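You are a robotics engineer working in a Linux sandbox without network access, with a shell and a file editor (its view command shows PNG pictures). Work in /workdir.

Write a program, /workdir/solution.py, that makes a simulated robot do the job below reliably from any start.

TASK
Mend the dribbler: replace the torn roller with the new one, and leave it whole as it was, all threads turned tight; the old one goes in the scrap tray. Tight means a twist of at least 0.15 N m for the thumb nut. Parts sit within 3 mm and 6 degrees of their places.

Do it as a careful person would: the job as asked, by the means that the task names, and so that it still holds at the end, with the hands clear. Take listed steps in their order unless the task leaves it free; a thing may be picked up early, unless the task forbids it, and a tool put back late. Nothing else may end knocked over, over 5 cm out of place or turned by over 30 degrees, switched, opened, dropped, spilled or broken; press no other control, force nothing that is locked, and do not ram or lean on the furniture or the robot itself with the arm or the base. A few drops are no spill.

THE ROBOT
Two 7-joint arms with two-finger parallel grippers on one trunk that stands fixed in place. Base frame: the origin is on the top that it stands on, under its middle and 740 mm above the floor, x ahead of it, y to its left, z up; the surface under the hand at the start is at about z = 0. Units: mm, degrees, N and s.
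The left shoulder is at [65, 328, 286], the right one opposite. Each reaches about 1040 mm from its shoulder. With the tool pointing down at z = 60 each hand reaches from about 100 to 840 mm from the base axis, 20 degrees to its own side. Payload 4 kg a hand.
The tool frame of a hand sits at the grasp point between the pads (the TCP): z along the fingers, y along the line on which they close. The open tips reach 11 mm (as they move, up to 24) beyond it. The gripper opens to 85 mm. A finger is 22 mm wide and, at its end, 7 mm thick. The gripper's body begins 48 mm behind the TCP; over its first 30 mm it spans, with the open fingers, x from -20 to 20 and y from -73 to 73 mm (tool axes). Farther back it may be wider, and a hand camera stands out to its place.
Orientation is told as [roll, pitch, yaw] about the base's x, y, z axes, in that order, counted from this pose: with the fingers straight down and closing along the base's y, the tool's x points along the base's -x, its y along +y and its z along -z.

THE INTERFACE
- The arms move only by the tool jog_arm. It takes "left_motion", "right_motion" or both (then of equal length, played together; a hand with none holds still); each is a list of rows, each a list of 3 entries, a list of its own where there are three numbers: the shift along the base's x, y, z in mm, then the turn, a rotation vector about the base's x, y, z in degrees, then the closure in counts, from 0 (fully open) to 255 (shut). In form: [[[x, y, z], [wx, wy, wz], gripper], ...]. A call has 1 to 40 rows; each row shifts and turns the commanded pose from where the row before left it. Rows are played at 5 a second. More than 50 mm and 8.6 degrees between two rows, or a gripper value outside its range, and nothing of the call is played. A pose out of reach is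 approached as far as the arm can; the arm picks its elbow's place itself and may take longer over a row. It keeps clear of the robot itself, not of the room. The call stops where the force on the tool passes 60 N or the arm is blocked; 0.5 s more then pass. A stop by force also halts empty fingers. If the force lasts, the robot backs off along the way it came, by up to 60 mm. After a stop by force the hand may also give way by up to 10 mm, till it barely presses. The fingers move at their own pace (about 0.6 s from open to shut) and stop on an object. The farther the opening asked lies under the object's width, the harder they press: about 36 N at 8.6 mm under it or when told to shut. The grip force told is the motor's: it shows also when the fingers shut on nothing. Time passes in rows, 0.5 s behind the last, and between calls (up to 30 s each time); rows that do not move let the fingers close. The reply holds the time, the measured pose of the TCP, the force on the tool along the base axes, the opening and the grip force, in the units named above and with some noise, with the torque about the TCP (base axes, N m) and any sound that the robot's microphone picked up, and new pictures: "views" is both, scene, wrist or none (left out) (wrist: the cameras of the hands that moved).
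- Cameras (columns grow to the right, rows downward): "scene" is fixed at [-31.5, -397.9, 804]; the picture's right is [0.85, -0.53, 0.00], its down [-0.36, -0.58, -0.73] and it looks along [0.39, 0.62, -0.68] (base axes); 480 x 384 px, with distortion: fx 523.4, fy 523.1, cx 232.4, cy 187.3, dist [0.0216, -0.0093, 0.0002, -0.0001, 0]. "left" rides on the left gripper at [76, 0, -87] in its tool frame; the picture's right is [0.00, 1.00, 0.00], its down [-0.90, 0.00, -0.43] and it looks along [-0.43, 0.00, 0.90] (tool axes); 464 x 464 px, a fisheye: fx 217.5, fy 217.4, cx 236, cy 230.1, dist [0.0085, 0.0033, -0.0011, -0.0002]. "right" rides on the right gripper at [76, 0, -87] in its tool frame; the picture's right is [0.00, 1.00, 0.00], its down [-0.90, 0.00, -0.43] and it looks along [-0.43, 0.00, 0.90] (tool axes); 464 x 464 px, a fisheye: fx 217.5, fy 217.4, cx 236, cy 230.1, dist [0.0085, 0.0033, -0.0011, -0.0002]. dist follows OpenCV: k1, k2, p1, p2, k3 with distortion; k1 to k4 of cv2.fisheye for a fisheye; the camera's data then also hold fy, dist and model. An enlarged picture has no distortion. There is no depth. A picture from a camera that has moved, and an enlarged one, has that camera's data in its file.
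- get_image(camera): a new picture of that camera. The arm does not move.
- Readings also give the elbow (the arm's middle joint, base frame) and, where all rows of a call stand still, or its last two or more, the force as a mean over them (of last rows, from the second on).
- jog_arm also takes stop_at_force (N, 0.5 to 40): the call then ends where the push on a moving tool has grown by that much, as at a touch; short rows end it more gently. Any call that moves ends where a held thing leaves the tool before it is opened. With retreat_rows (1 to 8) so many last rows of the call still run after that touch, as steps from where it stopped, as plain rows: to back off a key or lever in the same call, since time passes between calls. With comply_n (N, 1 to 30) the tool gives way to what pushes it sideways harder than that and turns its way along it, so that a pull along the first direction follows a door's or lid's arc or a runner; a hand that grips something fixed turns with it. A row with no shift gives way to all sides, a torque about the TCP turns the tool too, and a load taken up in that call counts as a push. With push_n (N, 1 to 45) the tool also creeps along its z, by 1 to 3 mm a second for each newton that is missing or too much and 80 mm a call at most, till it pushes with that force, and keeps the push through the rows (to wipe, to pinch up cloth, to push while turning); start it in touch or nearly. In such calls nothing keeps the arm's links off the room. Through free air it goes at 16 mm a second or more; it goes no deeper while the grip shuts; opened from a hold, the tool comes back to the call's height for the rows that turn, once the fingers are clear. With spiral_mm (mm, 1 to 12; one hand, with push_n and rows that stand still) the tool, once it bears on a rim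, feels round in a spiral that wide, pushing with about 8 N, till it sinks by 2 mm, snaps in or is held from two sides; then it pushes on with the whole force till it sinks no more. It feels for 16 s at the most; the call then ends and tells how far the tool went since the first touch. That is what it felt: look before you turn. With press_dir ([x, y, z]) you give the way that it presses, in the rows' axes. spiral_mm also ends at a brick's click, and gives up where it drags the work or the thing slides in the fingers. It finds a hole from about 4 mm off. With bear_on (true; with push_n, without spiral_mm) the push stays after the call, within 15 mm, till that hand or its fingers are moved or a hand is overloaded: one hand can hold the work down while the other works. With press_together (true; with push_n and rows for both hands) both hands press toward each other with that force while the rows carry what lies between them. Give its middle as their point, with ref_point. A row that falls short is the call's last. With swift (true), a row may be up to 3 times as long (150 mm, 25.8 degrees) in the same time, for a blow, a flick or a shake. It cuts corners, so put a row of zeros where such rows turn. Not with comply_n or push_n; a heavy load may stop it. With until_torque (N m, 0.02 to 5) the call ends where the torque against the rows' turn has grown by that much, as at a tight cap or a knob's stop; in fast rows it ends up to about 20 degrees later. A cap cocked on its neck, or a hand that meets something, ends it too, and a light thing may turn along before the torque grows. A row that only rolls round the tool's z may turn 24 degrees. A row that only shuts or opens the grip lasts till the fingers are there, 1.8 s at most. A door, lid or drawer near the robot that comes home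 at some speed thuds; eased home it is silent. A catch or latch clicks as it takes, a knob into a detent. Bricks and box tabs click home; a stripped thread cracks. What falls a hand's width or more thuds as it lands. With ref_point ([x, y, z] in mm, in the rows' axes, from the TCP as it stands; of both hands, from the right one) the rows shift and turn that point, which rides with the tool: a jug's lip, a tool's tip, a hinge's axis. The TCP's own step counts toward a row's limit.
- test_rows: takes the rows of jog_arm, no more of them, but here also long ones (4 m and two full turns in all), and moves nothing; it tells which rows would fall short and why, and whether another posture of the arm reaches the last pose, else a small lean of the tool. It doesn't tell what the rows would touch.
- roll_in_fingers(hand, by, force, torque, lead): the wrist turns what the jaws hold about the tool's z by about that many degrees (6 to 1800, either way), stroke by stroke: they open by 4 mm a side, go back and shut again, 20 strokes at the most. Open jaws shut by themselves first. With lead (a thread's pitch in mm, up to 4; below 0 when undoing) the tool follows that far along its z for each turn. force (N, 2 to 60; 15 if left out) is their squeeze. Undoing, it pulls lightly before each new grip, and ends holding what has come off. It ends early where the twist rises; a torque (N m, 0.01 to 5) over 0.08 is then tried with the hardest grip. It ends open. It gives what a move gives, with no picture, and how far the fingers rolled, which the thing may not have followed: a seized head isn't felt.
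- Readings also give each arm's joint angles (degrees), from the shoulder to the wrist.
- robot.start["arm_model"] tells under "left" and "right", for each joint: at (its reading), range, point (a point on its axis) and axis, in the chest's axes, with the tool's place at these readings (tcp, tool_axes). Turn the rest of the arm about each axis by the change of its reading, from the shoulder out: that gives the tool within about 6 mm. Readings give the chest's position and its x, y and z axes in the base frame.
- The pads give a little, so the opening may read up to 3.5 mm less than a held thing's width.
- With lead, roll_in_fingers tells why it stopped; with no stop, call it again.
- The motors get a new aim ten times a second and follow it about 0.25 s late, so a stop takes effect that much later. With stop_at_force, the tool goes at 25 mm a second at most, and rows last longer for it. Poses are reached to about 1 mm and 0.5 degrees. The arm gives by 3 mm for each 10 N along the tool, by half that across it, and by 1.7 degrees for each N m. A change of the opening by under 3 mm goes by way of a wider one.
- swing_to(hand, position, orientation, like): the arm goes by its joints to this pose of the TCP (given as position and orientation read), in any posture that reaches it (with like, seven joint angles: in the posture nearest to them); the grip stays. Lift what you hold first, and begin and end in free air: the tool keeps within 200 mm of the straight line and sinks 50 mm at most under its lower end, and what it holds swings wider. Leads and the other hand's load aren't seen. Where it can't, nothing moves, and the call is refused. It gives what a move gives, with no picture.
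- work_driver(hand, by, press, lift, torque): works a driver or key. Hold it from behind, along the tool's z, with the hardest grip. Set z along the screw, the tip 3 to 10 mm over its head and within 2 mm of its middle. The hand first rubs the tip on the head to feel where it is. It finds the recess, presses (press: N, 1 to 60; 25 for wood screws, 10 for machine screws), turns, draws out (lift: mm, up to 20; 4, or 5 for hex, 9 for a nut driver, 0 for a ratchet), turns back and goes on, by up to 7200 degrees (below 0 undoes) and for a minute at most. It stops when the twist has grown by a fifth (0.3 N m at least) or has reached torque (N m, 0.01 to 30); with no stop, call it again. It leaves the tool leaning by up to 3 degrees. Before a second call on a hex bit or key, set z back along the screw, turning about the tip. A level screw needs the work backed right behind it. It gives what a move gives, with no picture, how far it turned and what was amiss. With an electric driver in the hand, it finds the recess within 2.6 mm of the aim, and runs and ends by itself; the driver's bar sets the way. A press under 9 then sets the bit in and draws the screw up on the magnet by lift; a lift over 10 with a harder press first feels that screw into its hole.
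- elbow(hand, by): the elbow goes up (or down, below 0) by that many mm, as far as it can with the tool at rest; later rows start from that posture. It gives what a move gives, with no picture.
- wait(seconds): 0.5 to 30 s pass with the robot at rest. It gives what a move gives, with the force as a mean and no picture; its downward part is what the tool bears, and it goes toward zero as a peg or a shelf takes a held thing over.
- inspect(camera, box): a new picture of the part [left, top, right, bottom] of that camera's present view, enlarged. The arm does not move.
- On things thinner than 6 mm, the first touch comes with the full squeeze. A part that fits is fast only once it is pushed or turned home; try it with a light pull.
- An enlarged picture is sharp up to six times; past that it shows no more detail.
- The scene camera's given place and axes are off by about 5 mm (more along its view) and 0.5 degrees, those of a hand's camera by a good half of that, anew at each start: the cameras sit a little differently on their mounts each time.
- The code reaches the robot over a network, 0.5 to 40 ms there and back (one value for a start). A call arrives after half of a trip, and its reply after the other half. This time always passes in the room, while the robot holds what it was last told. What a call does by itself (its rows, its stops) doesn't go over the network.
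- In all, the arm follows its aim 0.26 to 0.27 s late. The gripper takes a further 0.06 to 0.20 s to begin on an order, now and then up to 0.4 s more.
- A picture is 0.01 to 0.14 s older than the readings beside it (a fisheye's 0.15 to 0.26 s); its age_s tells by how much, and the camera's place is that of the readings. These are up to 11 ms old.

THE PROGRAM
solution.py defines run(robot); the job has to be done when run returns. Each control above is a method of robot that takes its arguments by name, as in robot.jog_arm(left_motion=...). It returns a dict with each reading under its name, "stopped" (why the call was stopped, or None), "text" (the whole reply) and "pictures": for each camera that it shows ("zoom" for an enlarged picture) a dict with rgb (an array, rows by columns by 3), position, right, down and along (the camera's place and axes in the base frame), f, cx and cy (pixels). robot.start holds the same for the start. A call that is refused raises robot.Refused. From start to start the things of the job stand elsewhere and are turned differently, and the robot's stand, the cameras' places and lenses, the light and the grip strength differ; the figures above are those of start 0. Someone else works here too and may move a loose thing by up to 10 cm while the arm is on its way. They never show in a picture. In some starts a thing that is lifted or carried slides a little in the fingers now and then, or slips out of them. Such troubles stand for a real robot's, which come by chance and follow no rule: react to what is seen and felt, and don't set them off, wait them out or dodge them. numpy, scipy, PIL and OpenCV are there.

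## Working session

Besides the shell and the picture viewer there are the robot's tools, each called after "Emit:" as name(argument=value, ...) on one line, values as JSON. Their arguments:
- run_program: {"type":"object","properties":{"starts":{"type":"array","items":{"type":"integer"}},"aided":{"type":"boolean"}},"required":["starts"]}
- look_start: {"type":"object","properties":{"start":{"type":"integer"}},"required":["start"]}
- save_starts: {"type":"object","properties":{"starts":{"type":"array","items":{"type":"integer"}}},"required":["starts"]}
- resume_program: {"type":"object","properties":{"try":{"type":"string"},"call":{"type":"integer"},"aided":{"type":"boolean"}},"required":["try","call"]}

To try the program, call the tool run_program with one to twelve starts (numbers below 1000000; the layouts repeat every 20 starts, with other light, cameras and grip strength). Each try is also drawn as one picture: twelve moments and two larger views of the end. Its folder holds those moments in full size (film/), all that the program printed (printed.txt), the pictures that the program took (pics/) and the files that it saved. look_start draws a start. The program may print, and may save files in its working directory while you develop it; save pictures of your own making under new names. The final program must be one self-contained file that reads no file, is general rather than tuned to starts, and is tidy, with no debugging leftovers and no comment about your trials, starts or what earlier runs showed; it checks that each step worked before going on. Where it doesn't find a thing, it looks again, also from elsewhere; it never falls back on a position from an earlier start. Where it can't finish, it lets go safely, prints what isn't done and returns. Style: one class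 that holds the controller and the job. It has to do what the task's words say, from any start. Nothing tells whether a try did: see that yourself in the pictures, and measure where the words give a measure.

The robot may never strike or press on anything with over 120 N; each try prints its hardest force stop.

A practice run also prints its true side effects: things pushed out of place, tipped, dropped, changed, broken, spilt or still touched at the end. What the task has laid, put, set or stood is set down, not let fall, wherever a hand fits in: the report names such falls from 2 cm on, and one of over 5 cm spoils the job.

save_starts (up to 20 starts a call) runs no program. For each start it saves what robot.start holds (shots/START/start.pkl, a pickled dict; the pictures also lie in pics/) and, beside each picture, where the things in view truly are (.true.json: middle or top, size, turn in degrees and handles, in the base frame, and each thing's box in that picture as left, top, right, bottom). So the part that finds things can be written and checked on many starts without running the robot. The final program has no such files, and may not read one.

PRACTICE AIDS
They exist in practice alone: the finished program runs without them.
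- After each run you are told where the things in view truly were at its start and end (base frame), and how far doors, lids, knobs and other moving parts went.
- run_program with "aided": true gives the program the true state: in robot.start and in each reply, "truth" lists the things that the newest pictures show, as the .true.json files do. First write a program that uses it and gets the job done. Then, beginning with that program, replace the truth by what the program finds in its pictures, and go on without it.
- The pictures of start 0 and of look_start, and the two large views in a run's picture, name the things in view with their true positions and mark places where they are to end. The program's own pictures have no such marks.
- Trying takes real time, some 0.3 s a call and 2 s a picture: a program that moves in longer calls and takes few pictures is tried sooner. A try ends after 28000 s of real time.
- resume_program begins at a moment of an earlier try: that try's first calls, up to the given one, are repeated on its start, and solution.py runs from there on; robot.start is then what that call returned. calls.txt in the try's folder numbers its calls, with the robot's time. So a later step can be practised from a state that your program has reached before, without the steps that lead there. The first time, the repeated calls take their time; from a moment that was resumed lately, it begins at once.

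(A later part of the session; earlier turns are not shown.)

```bash
cd /workdir; ls; ls runs; cat base.py; cat vis0.py; cat tr.py; cat mont.py; cat solution.py
```

```text
base.py
mont.py
pics
runs
shots
solution.py
start0
t1.py
tr.py
vis0.py
002_start0
003_start0
004_start0
005_start0
006_start0
007_start0
008_start0
008_start10
008_start12
008_start17
008_start19
008_start2
008_start3
008_start6
009_start0
010_start0
import numpy as np, cv2, pickle
from scipy.spatial.transform import Rotation as Rot
R0=np.diag([-1.,1,-1])
def ori(rpy): return Rot.from_euler('xyz',rpy,degrees=True).as_matrix()@R0
class B:
    def __init__(s,robot):
        s.r=robot; s.last=robot.start; s.g={'left':0,'right':0}; s.n=0
    def pos(s,h): return np.array(s.last[h+'_position'],float)
    def rot(s,h): return ori(s.last[h+'_orientation'])
    def call(s,name,**k):
        r=getattr(s.r,name)(**k)
        if 'left_position' in r: s.last=r
        return r
    def move(s,h,p,rpy=None,g=None,step=40,**k):
        if g is not None: s.g[h]=g
        d=np.array(p,float)-s.pos(h)
        w=np.zeros(3) if rpy is None else Rot.from_matrix(ori(rpy)@s.rot(h).T).as_rotvec(degrees=True)
        n=int(max(1,np.ceil(np.linalg.norm(d)/step),np.ceil(np.linalg.norm(w)/8)))
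        rows=[[(d/n).tolist(),(w/n).tolist(),s.g[h]]]*n+[[[0,0,0],[0,0,0],s.g[h]]]*2
        r=s.call('jog_arm',**{h+'_motion':rows},**k)
        s.show(h,r)
        return r
    def show(s,h,r,tag=''):
        print(tag,r['clock'],r[h+'_position'],r[h+'_orientation'],'F',r[h+'_contact_force'],'M',r[h+'_moment'],'w',r[h+'_gripper_width'],r[h+'_finger_force'],r[h+'_joint angles'],r['stopped'])
    def save(s,r,name):
        pickle.dump({k:v for k,v in r.items()},open(name+'.pkl','wb'))
    def truth(s,r,names=('nut',)):
        for t in r.get('truth',[]):
            if any(n in t['name'] for n in names): print('   T',t['name'],t.get('centre'),t.get('yaw'),t.get('tilt'),t.get('foot_top_z'))
    def grip(s,h,g,**k):
        s.g[h]=g
        r=s.call('jog_arm',**{h+'_motion':[[[0,0,0],[0,0,0],g]]},**k)
        s.show(h,r,'grip %d'%g)
        return r
    def short(s,r):
        print('\n'.join(l for l in r['text'].split('\n') if not l.startswith(('left_','right_','chest','clock'))))
    def rows(s,h,rows,tag='',**k):
        r=s.call('jog_arm',**{h+'_motion':rows},**k)
        s.g[h]=rows[-1][2]
        s.show(h,r,tag); return r
    def goto(s,h,p,rpy,tol=0.3,**k):
        for i in range(4):
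            r=s.move(h,p,rpy,**k)
            if np.linalg.norm(s.pos(h)-p)<tol: break
        return r
def _show(s,h,r,tag=''):
    print(tag,r['clock'],r[h+'_position'],r[h+'_orientation'],'F',r.get(h+'_mean force',r[h+'_contact_force']),'M',r[h+'_moment'],'w',r[h+'_gripper_width'],r[h+'_finger_force'],'j',r[h+'_joint angles'][0],r[h+'_joint angles'][6],(r['stopped'] or '')[:70])
B.show=_show
Z=[0,0,0]
class C(B):
    """tracks the commanded pose"""
    def __init__(s,robot,h='right',g=0):
        B.__init__(s,robot); s.h=h; s.g[h]=g; s.cp=s.pos(h); s.cR=s.rot(h)
    def to(s,p,rpy=None,g=None,step=40,still=1,tag='',**k):
        h=s.h
        if g is not None: s.g[h]=g
        d=np.array(p,float)-s.cp
        R=s.cR if rpy is None else ori(rpy)
        w=Rot.from_matrix(R@s.cR.T).as_rotvec(degrees=True)
        n=int(max(1,np.ceil(np.linalg.norm(d)/step),np.ceil(np.linalg.norm(w)/8)))
        rows=[[(d/n).tolist(),(w/n).tolist(),s.g[h]]]*n+[[Z,Z,s.g[h]]]*still
        r=s.call('jog_arm',**{h+'_motion':rows},**k)
        s.cp=np.array(p,float); s.cR=R
        if r['stopped'] or 'push_n' in k: s.cp[2]=s.pos(h)[2]
        elif 'stop_at_force' not in k: s.cp+=0.25*(s.pos(h)-s.cp)
        s.show(h,r,tag); return r
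    def zoom(s,name,box):
        r=s.r.inspect(camera=s.h,box=box); pickle.dump((dict(r),dict(s.last,pictures=None)),open(name+'.pkl','wb')); return r
import numpy as np, cv2, pickle
from scipy.spatial.transform import Rotation as Rot
from scipy.optimize import least_squares
from scipy.ndimage import map_coordinates, gaussian_filter1d
np.set_printoptions(precision=2,suppress=True,linewidth=170)
class View:
    def __init__(s,p,fix=np.zeros(6)):
        s.rgb=p['rgb'].astype(np.float32); s.p=p
        s.R0=Rot.from_matrix(np.c_[p['right'],p['down'],p['along']]).as_matrix(); s.t0=np.array(p['position'],float)
        s.f=np.array([p['f'],p.get('fy',p['f'])]); s.c=np.array([p['cx'],p['cy']]); s.setfix(fix)
    def setfix(s,fix):
        s.R=s.R0@Rot.from_rotvec(fix[3:],degrees=True).as_matrix(); s.t=s.t0+s.R0@fix[:3]
    def project(s,P):
        q=(np.asarray(P,float)-s.t)@s.R
        return q[...,:2]/q[...,2:]*s.f+s.c
    def back(s,px,z):
        d=s.R@np.r_[(np.array(px)-s.c)/s.f,1]
        return s.t+d*(z-s.t[2])/d[2]
def box(u0,u1,v0,v1,z0,z1): return np.array([[u,v,z] for u in (u0,u1) for v in (v0,v1) for z in (z0,z1)],float)
def place(P,x,y,a):
    return P@Rot.from_euler('z',a,degrees=True).as_matrix().T+[x,y,0]
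def outline(view,P,gap=4,trim=0):
    px=view.project(P); h=cv2.convexHull(px.astype(np.float32),returnPoints=False).ravel()
    A,B,W,N=[],[],[],[]
    mid=px[h].mean(0)
    for i,j in zip(h,np.roll(h,-1)):
        d=px[j]-px[i]; L=np.linalg.norm(d)
        n=np.array([d[1],-d[0]])/max(L,1e-9)
        if n@(px[i]-mid)<0: n=-n
        k=int((L-2*trim)//gap)
        for t in (trim+(np.arange(k)+.5)*(L-2*trim)/max(k,1))/L:
            A.append(i);B.append(j);W.append(t);N.append(n)
    return np.array(A),np.array(B),np.array(W)[:,None],np.array(N)
def edges(view,feat,pts,nor,reach,minstep):
    t=np.arange(-reach-3,reach+3.01,.5)
    xy=pts[:,None]+nor[:,None]*t[None,:,None]
    col=cv2.remap(view.rgb,xy[...,0].astype(np.float32),xy[...,1].astype(np.float32),cv2.INTER_LINEAR)
    f=feat(col)
    step=f[:,:-10]-f[:,10:]      # +-2.5px
    g=f[:,4:-6]-f[:,6:-4]
    k=np.argmax((g+0.3*step)[:,1:-1],1)+6
    i=np.arange(len(pts))
    win=col[i[:,None],k[:,None]+np.arange(-6,7)]
    a=win[:,:2].mean(1); b=win[:,-2:].mean(1); d=a-b
    al=np.einsum('nkc,nc->nk',win-b[:,None],d)/np.maximum((d*d).sum(1),1)[:,None]
    pos=t[k]-2.25+.5*np.clip(al[:,2:-2],-.2,1.2).sum(1)
    ok=(step[i,k-5]>minstep)&(xy.min((1,2))>0)&(xy.max((1,2))<463)
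    return pts+nor*pos[:,None],ok,a,b
fblue=lambda c:np.clip((c[...,2]-c[...,0])/(c[...,2]+c[...,0]+20),0,.35)
fwood=lambda c:np.clip((c[...,0]-c[...,1])/(c[...,0]+c[...,1]+20),-.12,.12)
import json,glob,pickle
for s in range(20):
    seen={}
    for c in ['scene','left','right']:
        for t in json.load(open(f'shots/{s}/pics/000_{c}.true.json'))['things']:
            k=(t['name'],tuple(t.get('centre',t.get('top'))))
            seen[k]=t
    d=pickle.load(open(f'shots/{s}/start.pkl','rb'))
    print('---',s, d['left_position'],d['right_position'],d['chest position'], d['pictures']['scene']['position'])
    for k,t in sorted(seen.items()):
        if t['name']=='scrap':continue
        print('  ',t['name'],k[1],t['size'],t['yaw'],t.get('tilt'))
print(d.keys()); print(d['arm_model']); print(d['text'])
import sys
from PIL import Image, ImageDraw
import os
def mont(files,out,cols=3,scale=1.0):
    ims=[Image.open(f).convert('RGB') for f in files]
    w=int(max(i.size[0] for i in ims)*scale);h=int(max(i.size[1] for i in ims)*scale)
    rows=(len(ims)+cols-1)//cols
    M=Image.new('RGB',(w*min(cols,len(ims)),h*rows))
    for i,im in enumerate(ims):
        im=im.resize((int(im.size[0]*scale),int(im.size[1]*scale)),Image.LANCZOS)
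        ImageDraw.Draw(im).text((2,2),os.path.basename(files[i]),fill=(255,255,0))
        M.paste(im,((i%cols)*w,(i//cols)*h))
    M.save(out)
if __name__=='__main__':
    mont(sys.argv[4:],sys.argv[1],int(sys.argv[2]),float(sys.argv[3]))
import numpy as np, cv2, pickle
from scipy.spatial.transform import Rotation as Rot
R0=np.diag([-1.,1,-1])
def ori(rpy): return Rot.from_euler('xyz',rpy,degrees=True).as_matrix()@R0
class B:
    def __init__(s,robot):
        s.r=robot; s.last=robot.start; s.g={'left':0,'right':0}; s.n=0
    def pos(s,h): return np.array(s.last[h+'_position'],float)
    def rot(s,h): return ori(s.last[h+'_orientation'])
    def call(s,name,**k):
        r=getattr(s.r,name)(**k)
        if 'left_position' in r: s.last=r
        return r
    def move(s,h,p,rpy=None,g=None,step=40,**k):
        if g is not None: s.g[h]=g
        d=np.array(p,float)-s.pos(h)
        w=np.zeros(3) if rpy is None else Rot.from_matrix(ori(rpy)@s.rot(h).T).as_rotvec(degrees=True)
        n=int(max(1,np.ceil(np.linalg.norm(d)/step),np.ceil(np.linalg.norm(w)/8)))
        rows=[[(d/n).tolist(),(w/n).tolist(),s.g[h]]]*n+[[[0,0,0],[0,0,0],s.g[h]]]*2
        r=s.call('jog_arm',**{h+'_motion':rows},**k)
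        s.show(h,r)
        return r
    def show(s,h,r,tag=''):
        print(tag,r['clock'],r[h+'_position'],r[h+'_orientation'],'F',r[h+'_contact_force'],'M',r[h+'_moment'],'w',r[h+'_gripper_width'],r[h+'_finger_force'],r[h+'_joint angles'],r['stopped'])
    def save(s,r,name):
        pickle.dump({k:v for k,v in r.items()},open(name+'.pkl','wb'))
    def truth(s,r,names=('nut',)):
        for t in r.get('truth',[]):
            if any(n in t['name'] for n in names): print('   T',t['name'],t.get('centre'),t.get('yaw'),t.get('tilt'),t.get('foot_top_z'))
    def grip(s,h,g,**k):
        s.g[h]=g
        r=s.call('jog_arm',**{h+'_motion':[[[0,0,0],[0,0,0],g]]},**k)
        s.show(h,r,'grip %d'%g)
        return r
    def short(s,r):
        print('\n'.join(l for l in r['text'].split('\n') if not l.startswith(('left_','right_','chest','clock'))))
    def rows(s,h,rows,tag='',**k):
        r=s.call('jog_arm',**{h+'_motion':rows},**k)
        s.g[h]=rows[-1][2]
        s.show(h,r,tag); return r
    def goto(s,h,p,rpy,tol=0.3,**k):
        for i in range(4):
            r=s.move(h,p,rpy,**k)
            if np.linalg.norm(s.pos(h)-p)<tol: break
        return r
def _show(s,h,r,tag=''):
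    print(tag,r['clock'],r[h+'_position'],r[h+'_orientation'],'F',r.get(h+'_mean force',r[h+'_contact_force']),'M',r[h+'_moment'],'w',r[h+'_gripper_width'],r[h+'_finger_force'],'j',r[h+'_joint angles'][0],r[h+'_joint angles'][6],(r['stopped'] or '')[:70])
B.show=_show
Z=[0,0,0]
class C(B):
    """tracks the commanded pose"""
    def __init__(s,robot,h='right',g=0):
        B.__init__(s,robot); s.h=h; s.g[h]=g; s.cp=s.pos(h); s.cR=s.rot(h)
    def to(s,p,rpy=None,g=None,step=40,still=1,tag='',**k):
        h=s.h
        if g is not None: s.g[h]=g
        d=np.array(p,float)-s.cp
        R=s.cR if rpy is None else ori(rpy)
        w=Rot.from_matrix(R@s.cR.T).as_rotvec(degrees=True)
        n=int(max(1,np.ceil(np.linalg.norm(d)/step),np.ceil(np.linalg.norm(w)/8)))
        rows=[[(d/n).tolist(),(w/n).tolist(),s.g[h]]]*n+[[Z,Z,s.g[h]]]*still
        r=s.call('jog_arm',**{h+'_motion':rows},**k)
        s.cp=np.array(p,float); s.cR=R
        if r['stopped'] or 'push_n' in k: s.cp[2]=s.pos(h)[2]
        elif 'stop_at_force' not in k: s.cp+=0.25*(s.pos(h)-s.cp)
        s.show(h,r,tag); return r
    def zoom(s,name,box):
        r=s.r.inspect(camera=s.h,box=box); pickle.dump((dict(r),dict(s.last,pictures=None)),open(name+'.pkl','wb')); return r
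def run(robot):
    b=C(robot,g=255); h='right'
    def T(): b.truth(robot.get_image(camera=h))
    b.rows(h,[[[0,0,-1.5],Z,255],[Z,Z,255],[Z,Z,255]],'press')
    b.rows(h,[[Z,[0,0,-24],255]]*6+[[[0,0,-.7],Z,255]]+[[Z,[0,0,-24],255]]*7+[[Z,Z,255]]*2,'turn',until_torque=0.15)
    b.rows(h,[[[0,0,4.5],Z,255],[Z,Z,255],[Z,Z,255]],'pull'); T()
    b.rows(h,[[[0,0,-3],Z,255]]+[[Z,Z,162]]*3+[[Z,[0,0,24],162]]*13,'back')
    for k in range(8):
        b.grip(h,255)
        if k<5:
            r=b.rows(h,[[Z,[0,0,-24],255]]*6+[[[0,0,-.7],Z,255]]+[[Z,[0,0,-24],255]]*7+[[Z,Z,255]]*2,'turn',until_torque=0.15)
        else:
            r=b.rows(h,[[[0,0,-.018],[0,0,-8],255]]*39,'slow',until_torque=0.15)
        if r['stopped']: break
        b.rows(h,[[Z,Z,162]]*3+[[Z,[0,0,24],162]]*13,'back')
    print(r['text']); T()
    r=b.call('wait',seconds=1); b.show(h,r)
    for k in range(14):
        r=b.rows(h,[[Z,[0,0,-3],255]],'nudge'); b.short(r)
    T()
```

View /workdir/start0/pics/000_scene.png

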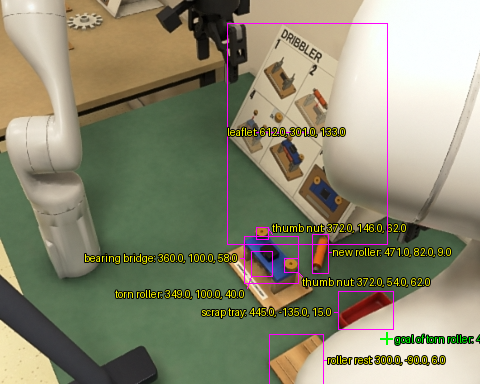

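```bash
cd /workdir; ls pics runs/008_start0 runs/008_start0/pics; python3 tr.py | head -60
```

```text
pics:
all_left.png
all_right.png
all_scene.png
m.png
m2.png

runs/008_start0:
calls.txt
data.pkl
film
film.png
pics
printed.txt
solution.py

runs/008_start0/pics:
000_left.json
000_left.png
000_right.json
000_right.png
000_scene.json
000_scene.png
003_right.json
003_right.png
006_zoom.json
006_zoom.png
008_zoom.json
008_zoom.png
011_zoom.json
011_zoom.png
013_zoom.json
013_zoom.png
017_zoom.json
017_zoom.png
--- 0 [361.2, 284.2, 362.5] [360.7, -106.6, 349.5] [0.0, 0.0, 285.9] [ -31.5 -397.9  804. ]
   bearing bridge (360.0, 100.0, 58.0) [108.0, 46.0, 25.0] -90.0 0
   leaflet (612.0, 301.0, 133.0) [420.0, 193.0, 265.0] -91.0 0
   new roller (471.0, 82.0, 9.0) [97.0, 18.0, 18.0] 40.0 176
   roller rest (300.0, -90.0, 6.0) [70.0, 100.0, 11.0] -90.0 0
   scrap tray (445.0, -135.0, 15.0) [160.0, 100.0, 30.0] -90.0 0
   thumb nut (372.0, 54.0, 62.0) [24.0, 24.0, 14.0] -90.0 0
   thumb nut (372.0, 146.0, 62.0) [24.0, 24.0, 14.0] -90.0 0
   torn roller (349.0, 100.0, 40.0) [97.0, 18.0, 18.0] -90.0 0
--- 1 [460.0, 289.9, 274.0] [361.7, -103.0, 351.1] [-0.1, -0.1, 285.6] [-281.5 -467.7  702.4]
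   bearing bridge (360.0, 100.0, 58.0) [108.0, 46.0, 25.0] -90.0 0
   leaflet (560.0, 250.0, 133.0) [420.0, 193.0, 265.0] -98.0 0
   new roller (228.0, 89.0, 9.0) [97.0, 18.0, 18.0] 142.0 156
   roller rest (183.0, -25.0, 6.0) [70.0, 100.0, 11.0] -99.0 0
   scrap tray (445.0, -135.0, 15.0) [160.0, 100.0, 30.0] -90.0 0
   thumb nut (372.0, 54.0, 62.0) [24.0, 24.0, 14.0] -90.0 0
   thumb nut (372.0, 146.0, 62.0) [24.0, 24.0, 14.0] -90.0 0
   torn roller (349.0, 100.0, 40.0) [97.0, 18.0, 18.0] -90.0 0
--- 2 [541.6, 44.8, 296.3] [462.5, -423.2, 338.2] [-0.0, 0.1, 285.8] [ 450.4 -807.4  623. ]
   bearing bridge (325.0, -99.0, 58.0) [108.0, 46.0, 25.0] -45.0 0
   leaflet (424.0, 151.0, 133.0) [420.0, 193.0, 265.0] -51.0 0
   new roller (382.0, 10.0, 9.0) [97.0, 18.0, 18.0] 153.0 53
   roller rest (417.0, -276.0, 6.0) [70.0, 100.0, 11.0] -45.0 0
   scrap tray (552.0, -205.0, 15.0) [160.0, 100.0, 30.0] -45.0 0
   thumb nut (301.0, -58.0, 62.0) [24.0, 24.0, 14.0] -45.0 0
   thumb nut (366.0, -123.0, 62.0) [24.0, 24.0, 14.0] -45.0 0
   torn roller (318.0, -107.0, 40.0) [97.0, 18.0, 18.0] -45.0 0
--- 3 [458.5, 291.3, 337.8] [443.2, -122.8, 325.5] [-0.1, 0.1, 285.9] [-23.5 492.5 808.4]
   bearing bridge (360.0, 100.0, 58.0) [108.0, 46.0, 25.0] -90.0 0
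   leaflet (586.0, 190.0, 133.0) [420.0, 193.0, 265.0] -83.0 0
   new roller (425.0, 90.0, 9.0) [97.0, 18.0, 18.0] -101.0 0
   roller rest (300.0, -90.0, 6.0) [70.0, 100.0, 11.0] -90.0 0
   scrap tray (445.0, -135.0, 15.0) [160.0, 100.0, 30.0] -90.0 0
   thumb nut (372.0, 54.0, 62.0) [24.0, 24.0, 14.0] -90.0 0
   thumb nut (372.0, 146.0, 62.0) [24.0, 24.0, 14.0] -90.0 0
   torn roller (349.0, 100.0, 40.0) [97.0, 18.0, 18.0] -90.0 0
--- 4 [461.3, 287.4, 327.8] [452.8, -80.9, 271.5] [-0.1, -0.1, 285.8] [-285.8 -444.4  649.3]
   bearing bridge (360.0, 100.0, 58.0) [108.0, 46.0, 25.0] -90.0 0
   leaflet (552.0, 204.0, 133.0) [420.0, 193.0, 265.0] -98.0 0
   new roller (244.0, 30.0, 9.0) [97.0, 18.0, 18.0] -95.0 0
   roller rest (300.0, -90.0, 6.0) [70.0, 100.0, 11.0] -90.0 0
   scrap tray (445.0, -135.0, 15.0) [160.0, 100.0, 30.0] -90.0 0
   thumb nut (372.0, 54.0, 62.0) [24.0, 24.0, 14.0] -90.0 0
   thumb nut (372.0, 146.0, 62.0) [24.0, 24.0, 14.0] -90.0 0
   torn roller (349.0, 100.0, 40.0) [97.0, 18.0, 18.0] -90.0 0
--- 5 [394.6, 236.0, 367.6] [445.9, -112.8, 272.3] [0.0, 0.2, 285.9] [-140.  -436.   708.5]
   bearing bridge (360.0, 100.0, 58.0) [108.0, 46.0, 25.0] -90.0 0
   leaflet (522.0, 305.0, 133.0) [420.0, 193.0, 265.0] -95.0 0
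   new roller (380.0, -40.0, 9.0) [97.0, 18.0, 18.0] -10.0 53
   roller rest (300.0, -90.0, 6.0) [70.0, 100.0, 11.0] -90.0 0
   scrap tray (445.0, -135.0, 15.0) [160.0, 100.0, 30.0] -90.0 0
   thumb nut (372.0, 54.0, 62.0) [24.0, 24.0, 14.0] -90.0 0
   thumb nut (372.0, 146.0, 62.0) [24.0, 24.0, 14.0] -90.0 0
   torn roller (349.0, 100.0, 40.0) [97.0, 18.0, 18.0] -90.0 0
--- 6 [377.5, 262.4, 353.3] [447.8, -104.5, 292.0] [0.0, -0.0, 285.8] [-122.6 -487.4  628.2]
   bearing bridge (360.0, 100.0, 58.0) [108.0, 46.0, 25.0] -90.0 0
   leaflet (608.0, 244.0, 133.0) [420.0, 193.0, 265.0] -84.0 0
   new roller (426.0, 25.0, 15.0) [97.0, 18.0, 18.0] 8.0 14
   roller rest (300.0, -90.0, 6.0) [70.0, 100.0, 11.0] -90.0 0
   scrap tray (445.0, -135.0, 15.0) [160.0, 100.0, 30.0] -90.0 0
```

```bash
cd /workdir; python3 mont.py pics/m.png 4 1.0 runs/008_start{0,2,3,6,10,12,17,19}/pics/003_right.png; python3 mont.py pics/m2.png 3 1.3 runs/008_start0/pics/0{06,08,11,13,17}_zoom.png; python3 tr.py | sed -n 60,190p | grep -v -e 'thumb' -e torn
```

```text
   scrap tray (445.0, -135.0, 15.0) [160.0, 100.0, 30.0] -90.0 0
--- 7 [419.5, 187.9, 339.0] [447.8, -105.0, 302.4] [0.2, 0.0, 285.8] [ -54.9 -352.2  909.8]
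   bearing bridge (360.0, 100.0, 58.0) [108.0, 46.0, 25.0] -90.0 0
   leaflet (580.0, 276.0, 133.0) [420.0, 193.0, 265.0] -80.0 0
   new roller (204.0, -78.0, 9.0) [97.0, 18.0, 18.0] 53.0 0
   roller rest (300.0, -90.0, 6.0) [70.0, 100.0, 11.0] -90.0 0
   scrap tray (445.0, -135.0, 15.0) [160.0, 100.0, 30.0] -90.0 0
--- 8 [387.6, 247.6, 318.9] [367.2, -81.1, 341.9] [0.0, -0.2, 285.8] [-82.6 454.6 744.4]
   bearing bridge (360.0, 100.0, 58.0) [108.0, 46.0, 25.0] -90.0 0
   leaflet (625.0, 126.0, 133.0) [420.0, 193.0, 265.0] -89.0 0
   new roller (428.0, 157.0, 9.0) [97.0, 18.0, 18.0] -68.0 0
   roller rest (300.0, -90.0, 6.0) [70.0, 100.0, 11.0] -90.0 0
   scrap tray (445.0, -135.0, 15.0) [160.0, 100.0, 30.0] -90.0 0
--- 9 [457.2, 293.8, 370.8] [451.5, -87.3, 283.0] [-0.1, -0.0, 285.7] [ 88.8 753.2 762.2]
   bearing bridge (360.0, 100.0, 58.0) [108.0, 46.0, 25.0] -90.0 0
   leaflet (535.0, 278.0, 133.0) [420.0, 193.0, 265.0] -91.0 0
   new roller (207.0, 133.0, 9.0) [97.0, 18.0, 18.0] 114.0 80
   roller rest (300.0, -90.0, 6.0) [70.0, 100.0, 11.0] -90.0 0
   scrap tray (445.0, -135.0, 15.0) [160.0, 100.0, 30.0] -90.0 0
--- 10 [447.6, 308.4, 365.3] [369.4, -70.8, 371.2] [0.0, -0.0, 285.6] [-208.6 -433.8  673.4]
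   bearing bridge (360.0, 100.0, 58.0) [108.0, 46.0, 25.0] -90.0 0
   leaflet (534.0, 278.0, 133.0) [420.0, 193.0, 265.0] -87.0 0
   new roller (320.0, 86.0, 18.0) [97.0, 18.0, 18.0] 84.0 0
   roller rest (300.0, -90.0, 6.0) [70.0, 100.0, 11.0] -90.0 0
   scrap tray (445.0, -135.0, 15.0) [160.0, 100.0, 30.0] -90.0 0
--- 11 [438.6, 321.2, 300.9] [371.3, -62.4, 303.3] [-0.2, 0.1, 285.9] [-258.5 -479.6  639.7]
   bearing bridge (360.0, 100.0, 58.0) [108.0, 46.0, 25.0] -90.0 0
   leaflet (615.0, 177.0, 133.0) [420.0, 193.0, 265.0] -88.0 0
   new roller (461.0, -8.0, 9.0) [97.0, 18.0, 18.0] -95.0 0
   roller rest (300.0, -90.0, 6.0) [70.0, 100.0, 11.0] -90.0 0
   scrap tray (173.0, -97.0, 15.0) [160.0, 100.0, 30.0] 91.0 0
--- 12 [459.5, 20.7, 374.2] [401.5, -430.8, 366.5] [0.1, 0.0, 285.7] [ 403.5 -894.5  609.9]
   bearing bridge (361.0, -134.0, 58.0) [108.0, 46.0, 25.0] -45.0 0
   leaflet (468.0, 117.0, 133.0) [420.0, 193.0, 265.0] -44.0 0
   new roller (493.0, -121.0, 9.0) [97.0, 18.0, 18.0] 166.0 0
   roller rest (453.0, -311.0, 6.0) [70.0, 100.0, 11.0] -45.0 0
   scrap tray (587.0, -240.0, 15.0) [160.0, 100.0, 30.0] -45.0 0
--- 13 [399.5, 227.3, 309.9] [433.7, -153.3, 321.5] [-0.2, 0.1, 285.6] [ -13.3 -351.5  856.3]
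   bearing bridge (360.0, 100.0, 58.0) [108.0, 46.0, 25.0] -90.0 0
   leaflet (585.0, 185.0, 133.0) [420.0, 193.0, 265.0] -85.0 0
   new roller (326.0, -30.0, 9.0) [97.0, 18.0, 18.0] -179.0 56
   roller rest (300.0, -90.0, 6.0) [70.0, 100.0, 11.0] -90.0 0
   scrap tray (445.0, -135.0, 15.0) [160.0, 100.0, 30.0] -90.0 0
--- 14 [462.8, 285.0, 373.1] [425.8, -173.6, 307.0] [-0.1, -0.0, 285.5] [ 151.2 -661.9  683.8]
   bearing bridge (360.0, 100.0, 58.0) [108.0, 46.0, 25.0] -90.0 0
   leaflet (534.0, 188.0, 133.0) [420.0, 193.0, 265.0] -80.0 0
   new roller (200.0, -131.0, 9.0) [97.0, 18.0, 18.0] -42.0 0
   roller rest (300.0, -90.0, 6.0) [70.0, 100.0, 11.0] -90.0 0
   scrap tray (445.0, -135.0, 15.0) [160.0, 100.0, 30.0] -90.0 0
--- 15 [379.9, 258.7, 332.2] [449.4, -97.6, 309.6] [0.1, -0.2, 285.9] [-267.8 -367.1  811.4]
   bearing bridge (360.0, 100.0, 58.0) [108.0, 46.0, 25.0] -90.0 0
   leaflet (578.0, 297.0, 133.0) [420.0, 193.0, 265.0] -89.0 0
   new roller (179.0, 10.0, 9.0) [97.0, 18.0, 18.0] -148.0 0
   roller rest (300.0, -90.0, 6.0) [70.0, 100.0, 11.0] -90.0 0
   scrap tray (445.0, -135.0, 15.0) [160.0, 100.0, 30.0] -90.0 0
--- 16 [454.0, 299.3, 298.4] [442.0, -126.4, 295.0] [0.2, -0.1, 285.9] [-162.3 -424.   656.8]
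   bearing bridge (360.0, 100.0, 58.0) [108.0, 46.0, 25.0] -90.0 0
   leaflet (621.0, 119.0, 133.0) [420.0, 193.0, 265.0] -90.0 0
   new roller (395.0, -17.0, 9.0) [97.0, 18.0, 18.0] -176.0 0
   roller rest (300.0, -90.0, 6.0) [70.0, 100.0, 11.0] -90.0 0
   scrap tray (445.0, -135.0, 15.0) [160.0, 100.0, 30.0] -90.0 0
--- 17 [417.3, 193.6, 334.9] [427.3, -169.7, 355.0] [0.0, -0.1, 285.8] [101.2 680.1 645.9]
   bearing bridge (310.0, 50.0, 58.0) [108.0, 46.0, 25.0] -90.0 0
   leaflet (543.0, 123.0, 133.0) [420.0, 193.0, 265.0] -91.0 0
   new roller (395.0, 148.0, 9.0) [97.0, 18.0, 18.0] -101.0 0
   roller rest (250.0, -140.0, 6.0) [70.0, 100.0, 11.0] -90.0 0
   scrap tray (395.0, -185.0, 15.0) [160.0, 100.0, 30.0] -90.0 0
--- 18 [384.1, 253.2, 342.0] [360.4, -107.5, 374.1] [0.2, -0.0, 285.7] [-511.7 -570.3  982.4]
   bearing bridge (360.0, 100.0, 58.0) [108.0, 46.0, 25.0] -90.0 0
   leaflet (567.0, 242.0, 133.0) [420.0, 193.0, 265.0] -97.0 0
   new roller (169.0, -132.0, 9.0) [97.0, 18.0, 18.0] 106.0 0
   roller rest (300.0, -90.0, 6.0) [70.0, 100.0, 11.0] -90.0 0
   scrap tray (445.0, -135.0, 15.0) [160.0, 100.0, 30.0] -90.0 0
--- 19 [455.6, 296.5, 325.7] [371.5, -59.5, 344.6] [-0.0, -0.1, 285.9] [-25.1  60.1 993.5]
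   bearing bridge (360.0, 100.0, 58.0) [108.0, 46.0, 25.0] -90.0 0
   leaflet (549.0, 276.0, 133.0) [420.0, 193.0, 265.0] -80.0 0
   new roller (335.0, 178.0, 18.0) [97.0, 18.0, 18.0] 162.0 9
   roller rest (300.0, -90.0, 6.0) [70.0, 100.0, 11.0] -90.0 0
   scrap tray (445.0, -135.0, 15.0) [160.0, 100.0, 30.0] -90.0 0
dict_keys(['stopped', 'text', 'clock', 'left_position', 'left_orientation', 'left_contact_force', 'left_moment', 'left_gripper_width', 'left_finger_force', 'left_joint angles', 'left_elbow', 'right_position', 'right_orientation', 'right_contact_force', 'right_moment', 'right_gripper_width', 'right_finger_force', 'right_joint angles', 'right_elbow', 'chest position', 'chest axes', 'pictures', 'arm_model'])
{'left': {'at': [-42.48, 26.79, -72.37, 87.72, 25.58, 84.14, 149.27], 'range': [[-175.0, 175.0], [-126.0, 126.0], [-175.0, 175.0], [2.0, 145.0], [-175.0, 175.0], [-117.0, 117.0], [-175.0, 175.0]], 'point': [[60.0, 330.0, -128.3], [56.4, 334.0, 0.0], [122.0, 402.7, 187.8], [189.2, 461.6, 378.4], [364.9, 350.7, 360.1], [455.4, 296.7, 349.4], [455.5, 296.5, 182.0]], 'axis': [[0.0, 0.0, -1.0], [-0.6753, 0.7376, 0.0], [0.3324, 0.3043, 0.8927], [0.423, 0.7979, -0.4295], [0.8555, -0.5079, -0.1009], [0.5105, 0.8599, 0.0001], [0.0011, -0.0005, -1.0]], 'slides': [False, False, False, False, False, False, False], 'tcp': [455.6, 296.4, 39.9], 'tool_axes': [[-1.0, -0.0006, -0.0011], [-0.0006, 1.0, -0.0005], [0.0011, -0.0005, -1.0]]}, 'right': {'at': [32.23, 14.42, -11.4, 83.15, 2.85, 82.71, 136.34], 'range': [[-175.0, 175.0], [-126.0, 126.0], [-175.0, 175.0], [2.0, 145.0], [-175.0, 175.0], [-117.0, 117.0], [-175.0, 175.0]], 'point': [[60.0, -330.0, -128.3], [62.9, -334.5, 0.0], [110.6, -312.0, 203.8], [150.5, -279.4, 407.9], [295.7, -132.1, 381.7], [371.6, -59.4, 368.3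], [371.5, -59.3, 200.8]], 'axis': [[0.0, 0.0, 1.0], [-0.5334, 0.8459, 0.0], [-0.2106, -0.1328, -0.9685], [-0.6849, 0.727, 0.0492], [-0.7177, -0.6847, 0.1269], [-0.6903, 0.7236, 0.0], [-0.0001, 0.0, 1.0]], 'slides': [False, False, False, False, False, False, False], 'tcp': [371.5, -59.3, 58.8], 'tool_axes': [[-1.0, 0.0001, -0.0001], [0.0001, 1.0, 0.0], [0.0001, 0.0, -1.0]]}}
clock: 0.0
left_position: [455.6, 296.5, 325.7]
left_orientation: [0.0, -0.1, 0.0]
left_contact_force: [-0.4, 0.4, 1.0]
left_moment: [-0.01, 0.0, 0.02]
left_gripper_width: 85.5
left_finger_force: 0.2
left_joint angles: [-42.5, 26.8, -72.4, 87.7, 25.6, 84.1, 149.3]
left_elbow: [189.6, 459.9, 662.9]
right_position: [371.5, -59.5, 344.6]
right_orientation: [0.0, 0.0, 0.0]Traceback (most recent call last):
  File "/workdir/mont.py", line 15, in <module>
    mont(sys.argv[4:],sys.argv[1],int(sys.argv[2]),float(sys.argv[3]))
    ~~~~^^^^^^^^^^^^^^^^^^^^^^^^^^^^^^^^^^^^^^^^^^^^^^^^^^^^^^^^^^^^^^
  File "/workdir/mont.py", line 5, in mont
    ims=[Image.open(f).convert('RGB') for f in files]
         ~~~~~~~~~~^^^
    fp = builtins.open(filename, "rb")
FileNotFoundError: [Errno 2] No such file or directory: 'runs/008_start2/pics/003_right.png'
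```

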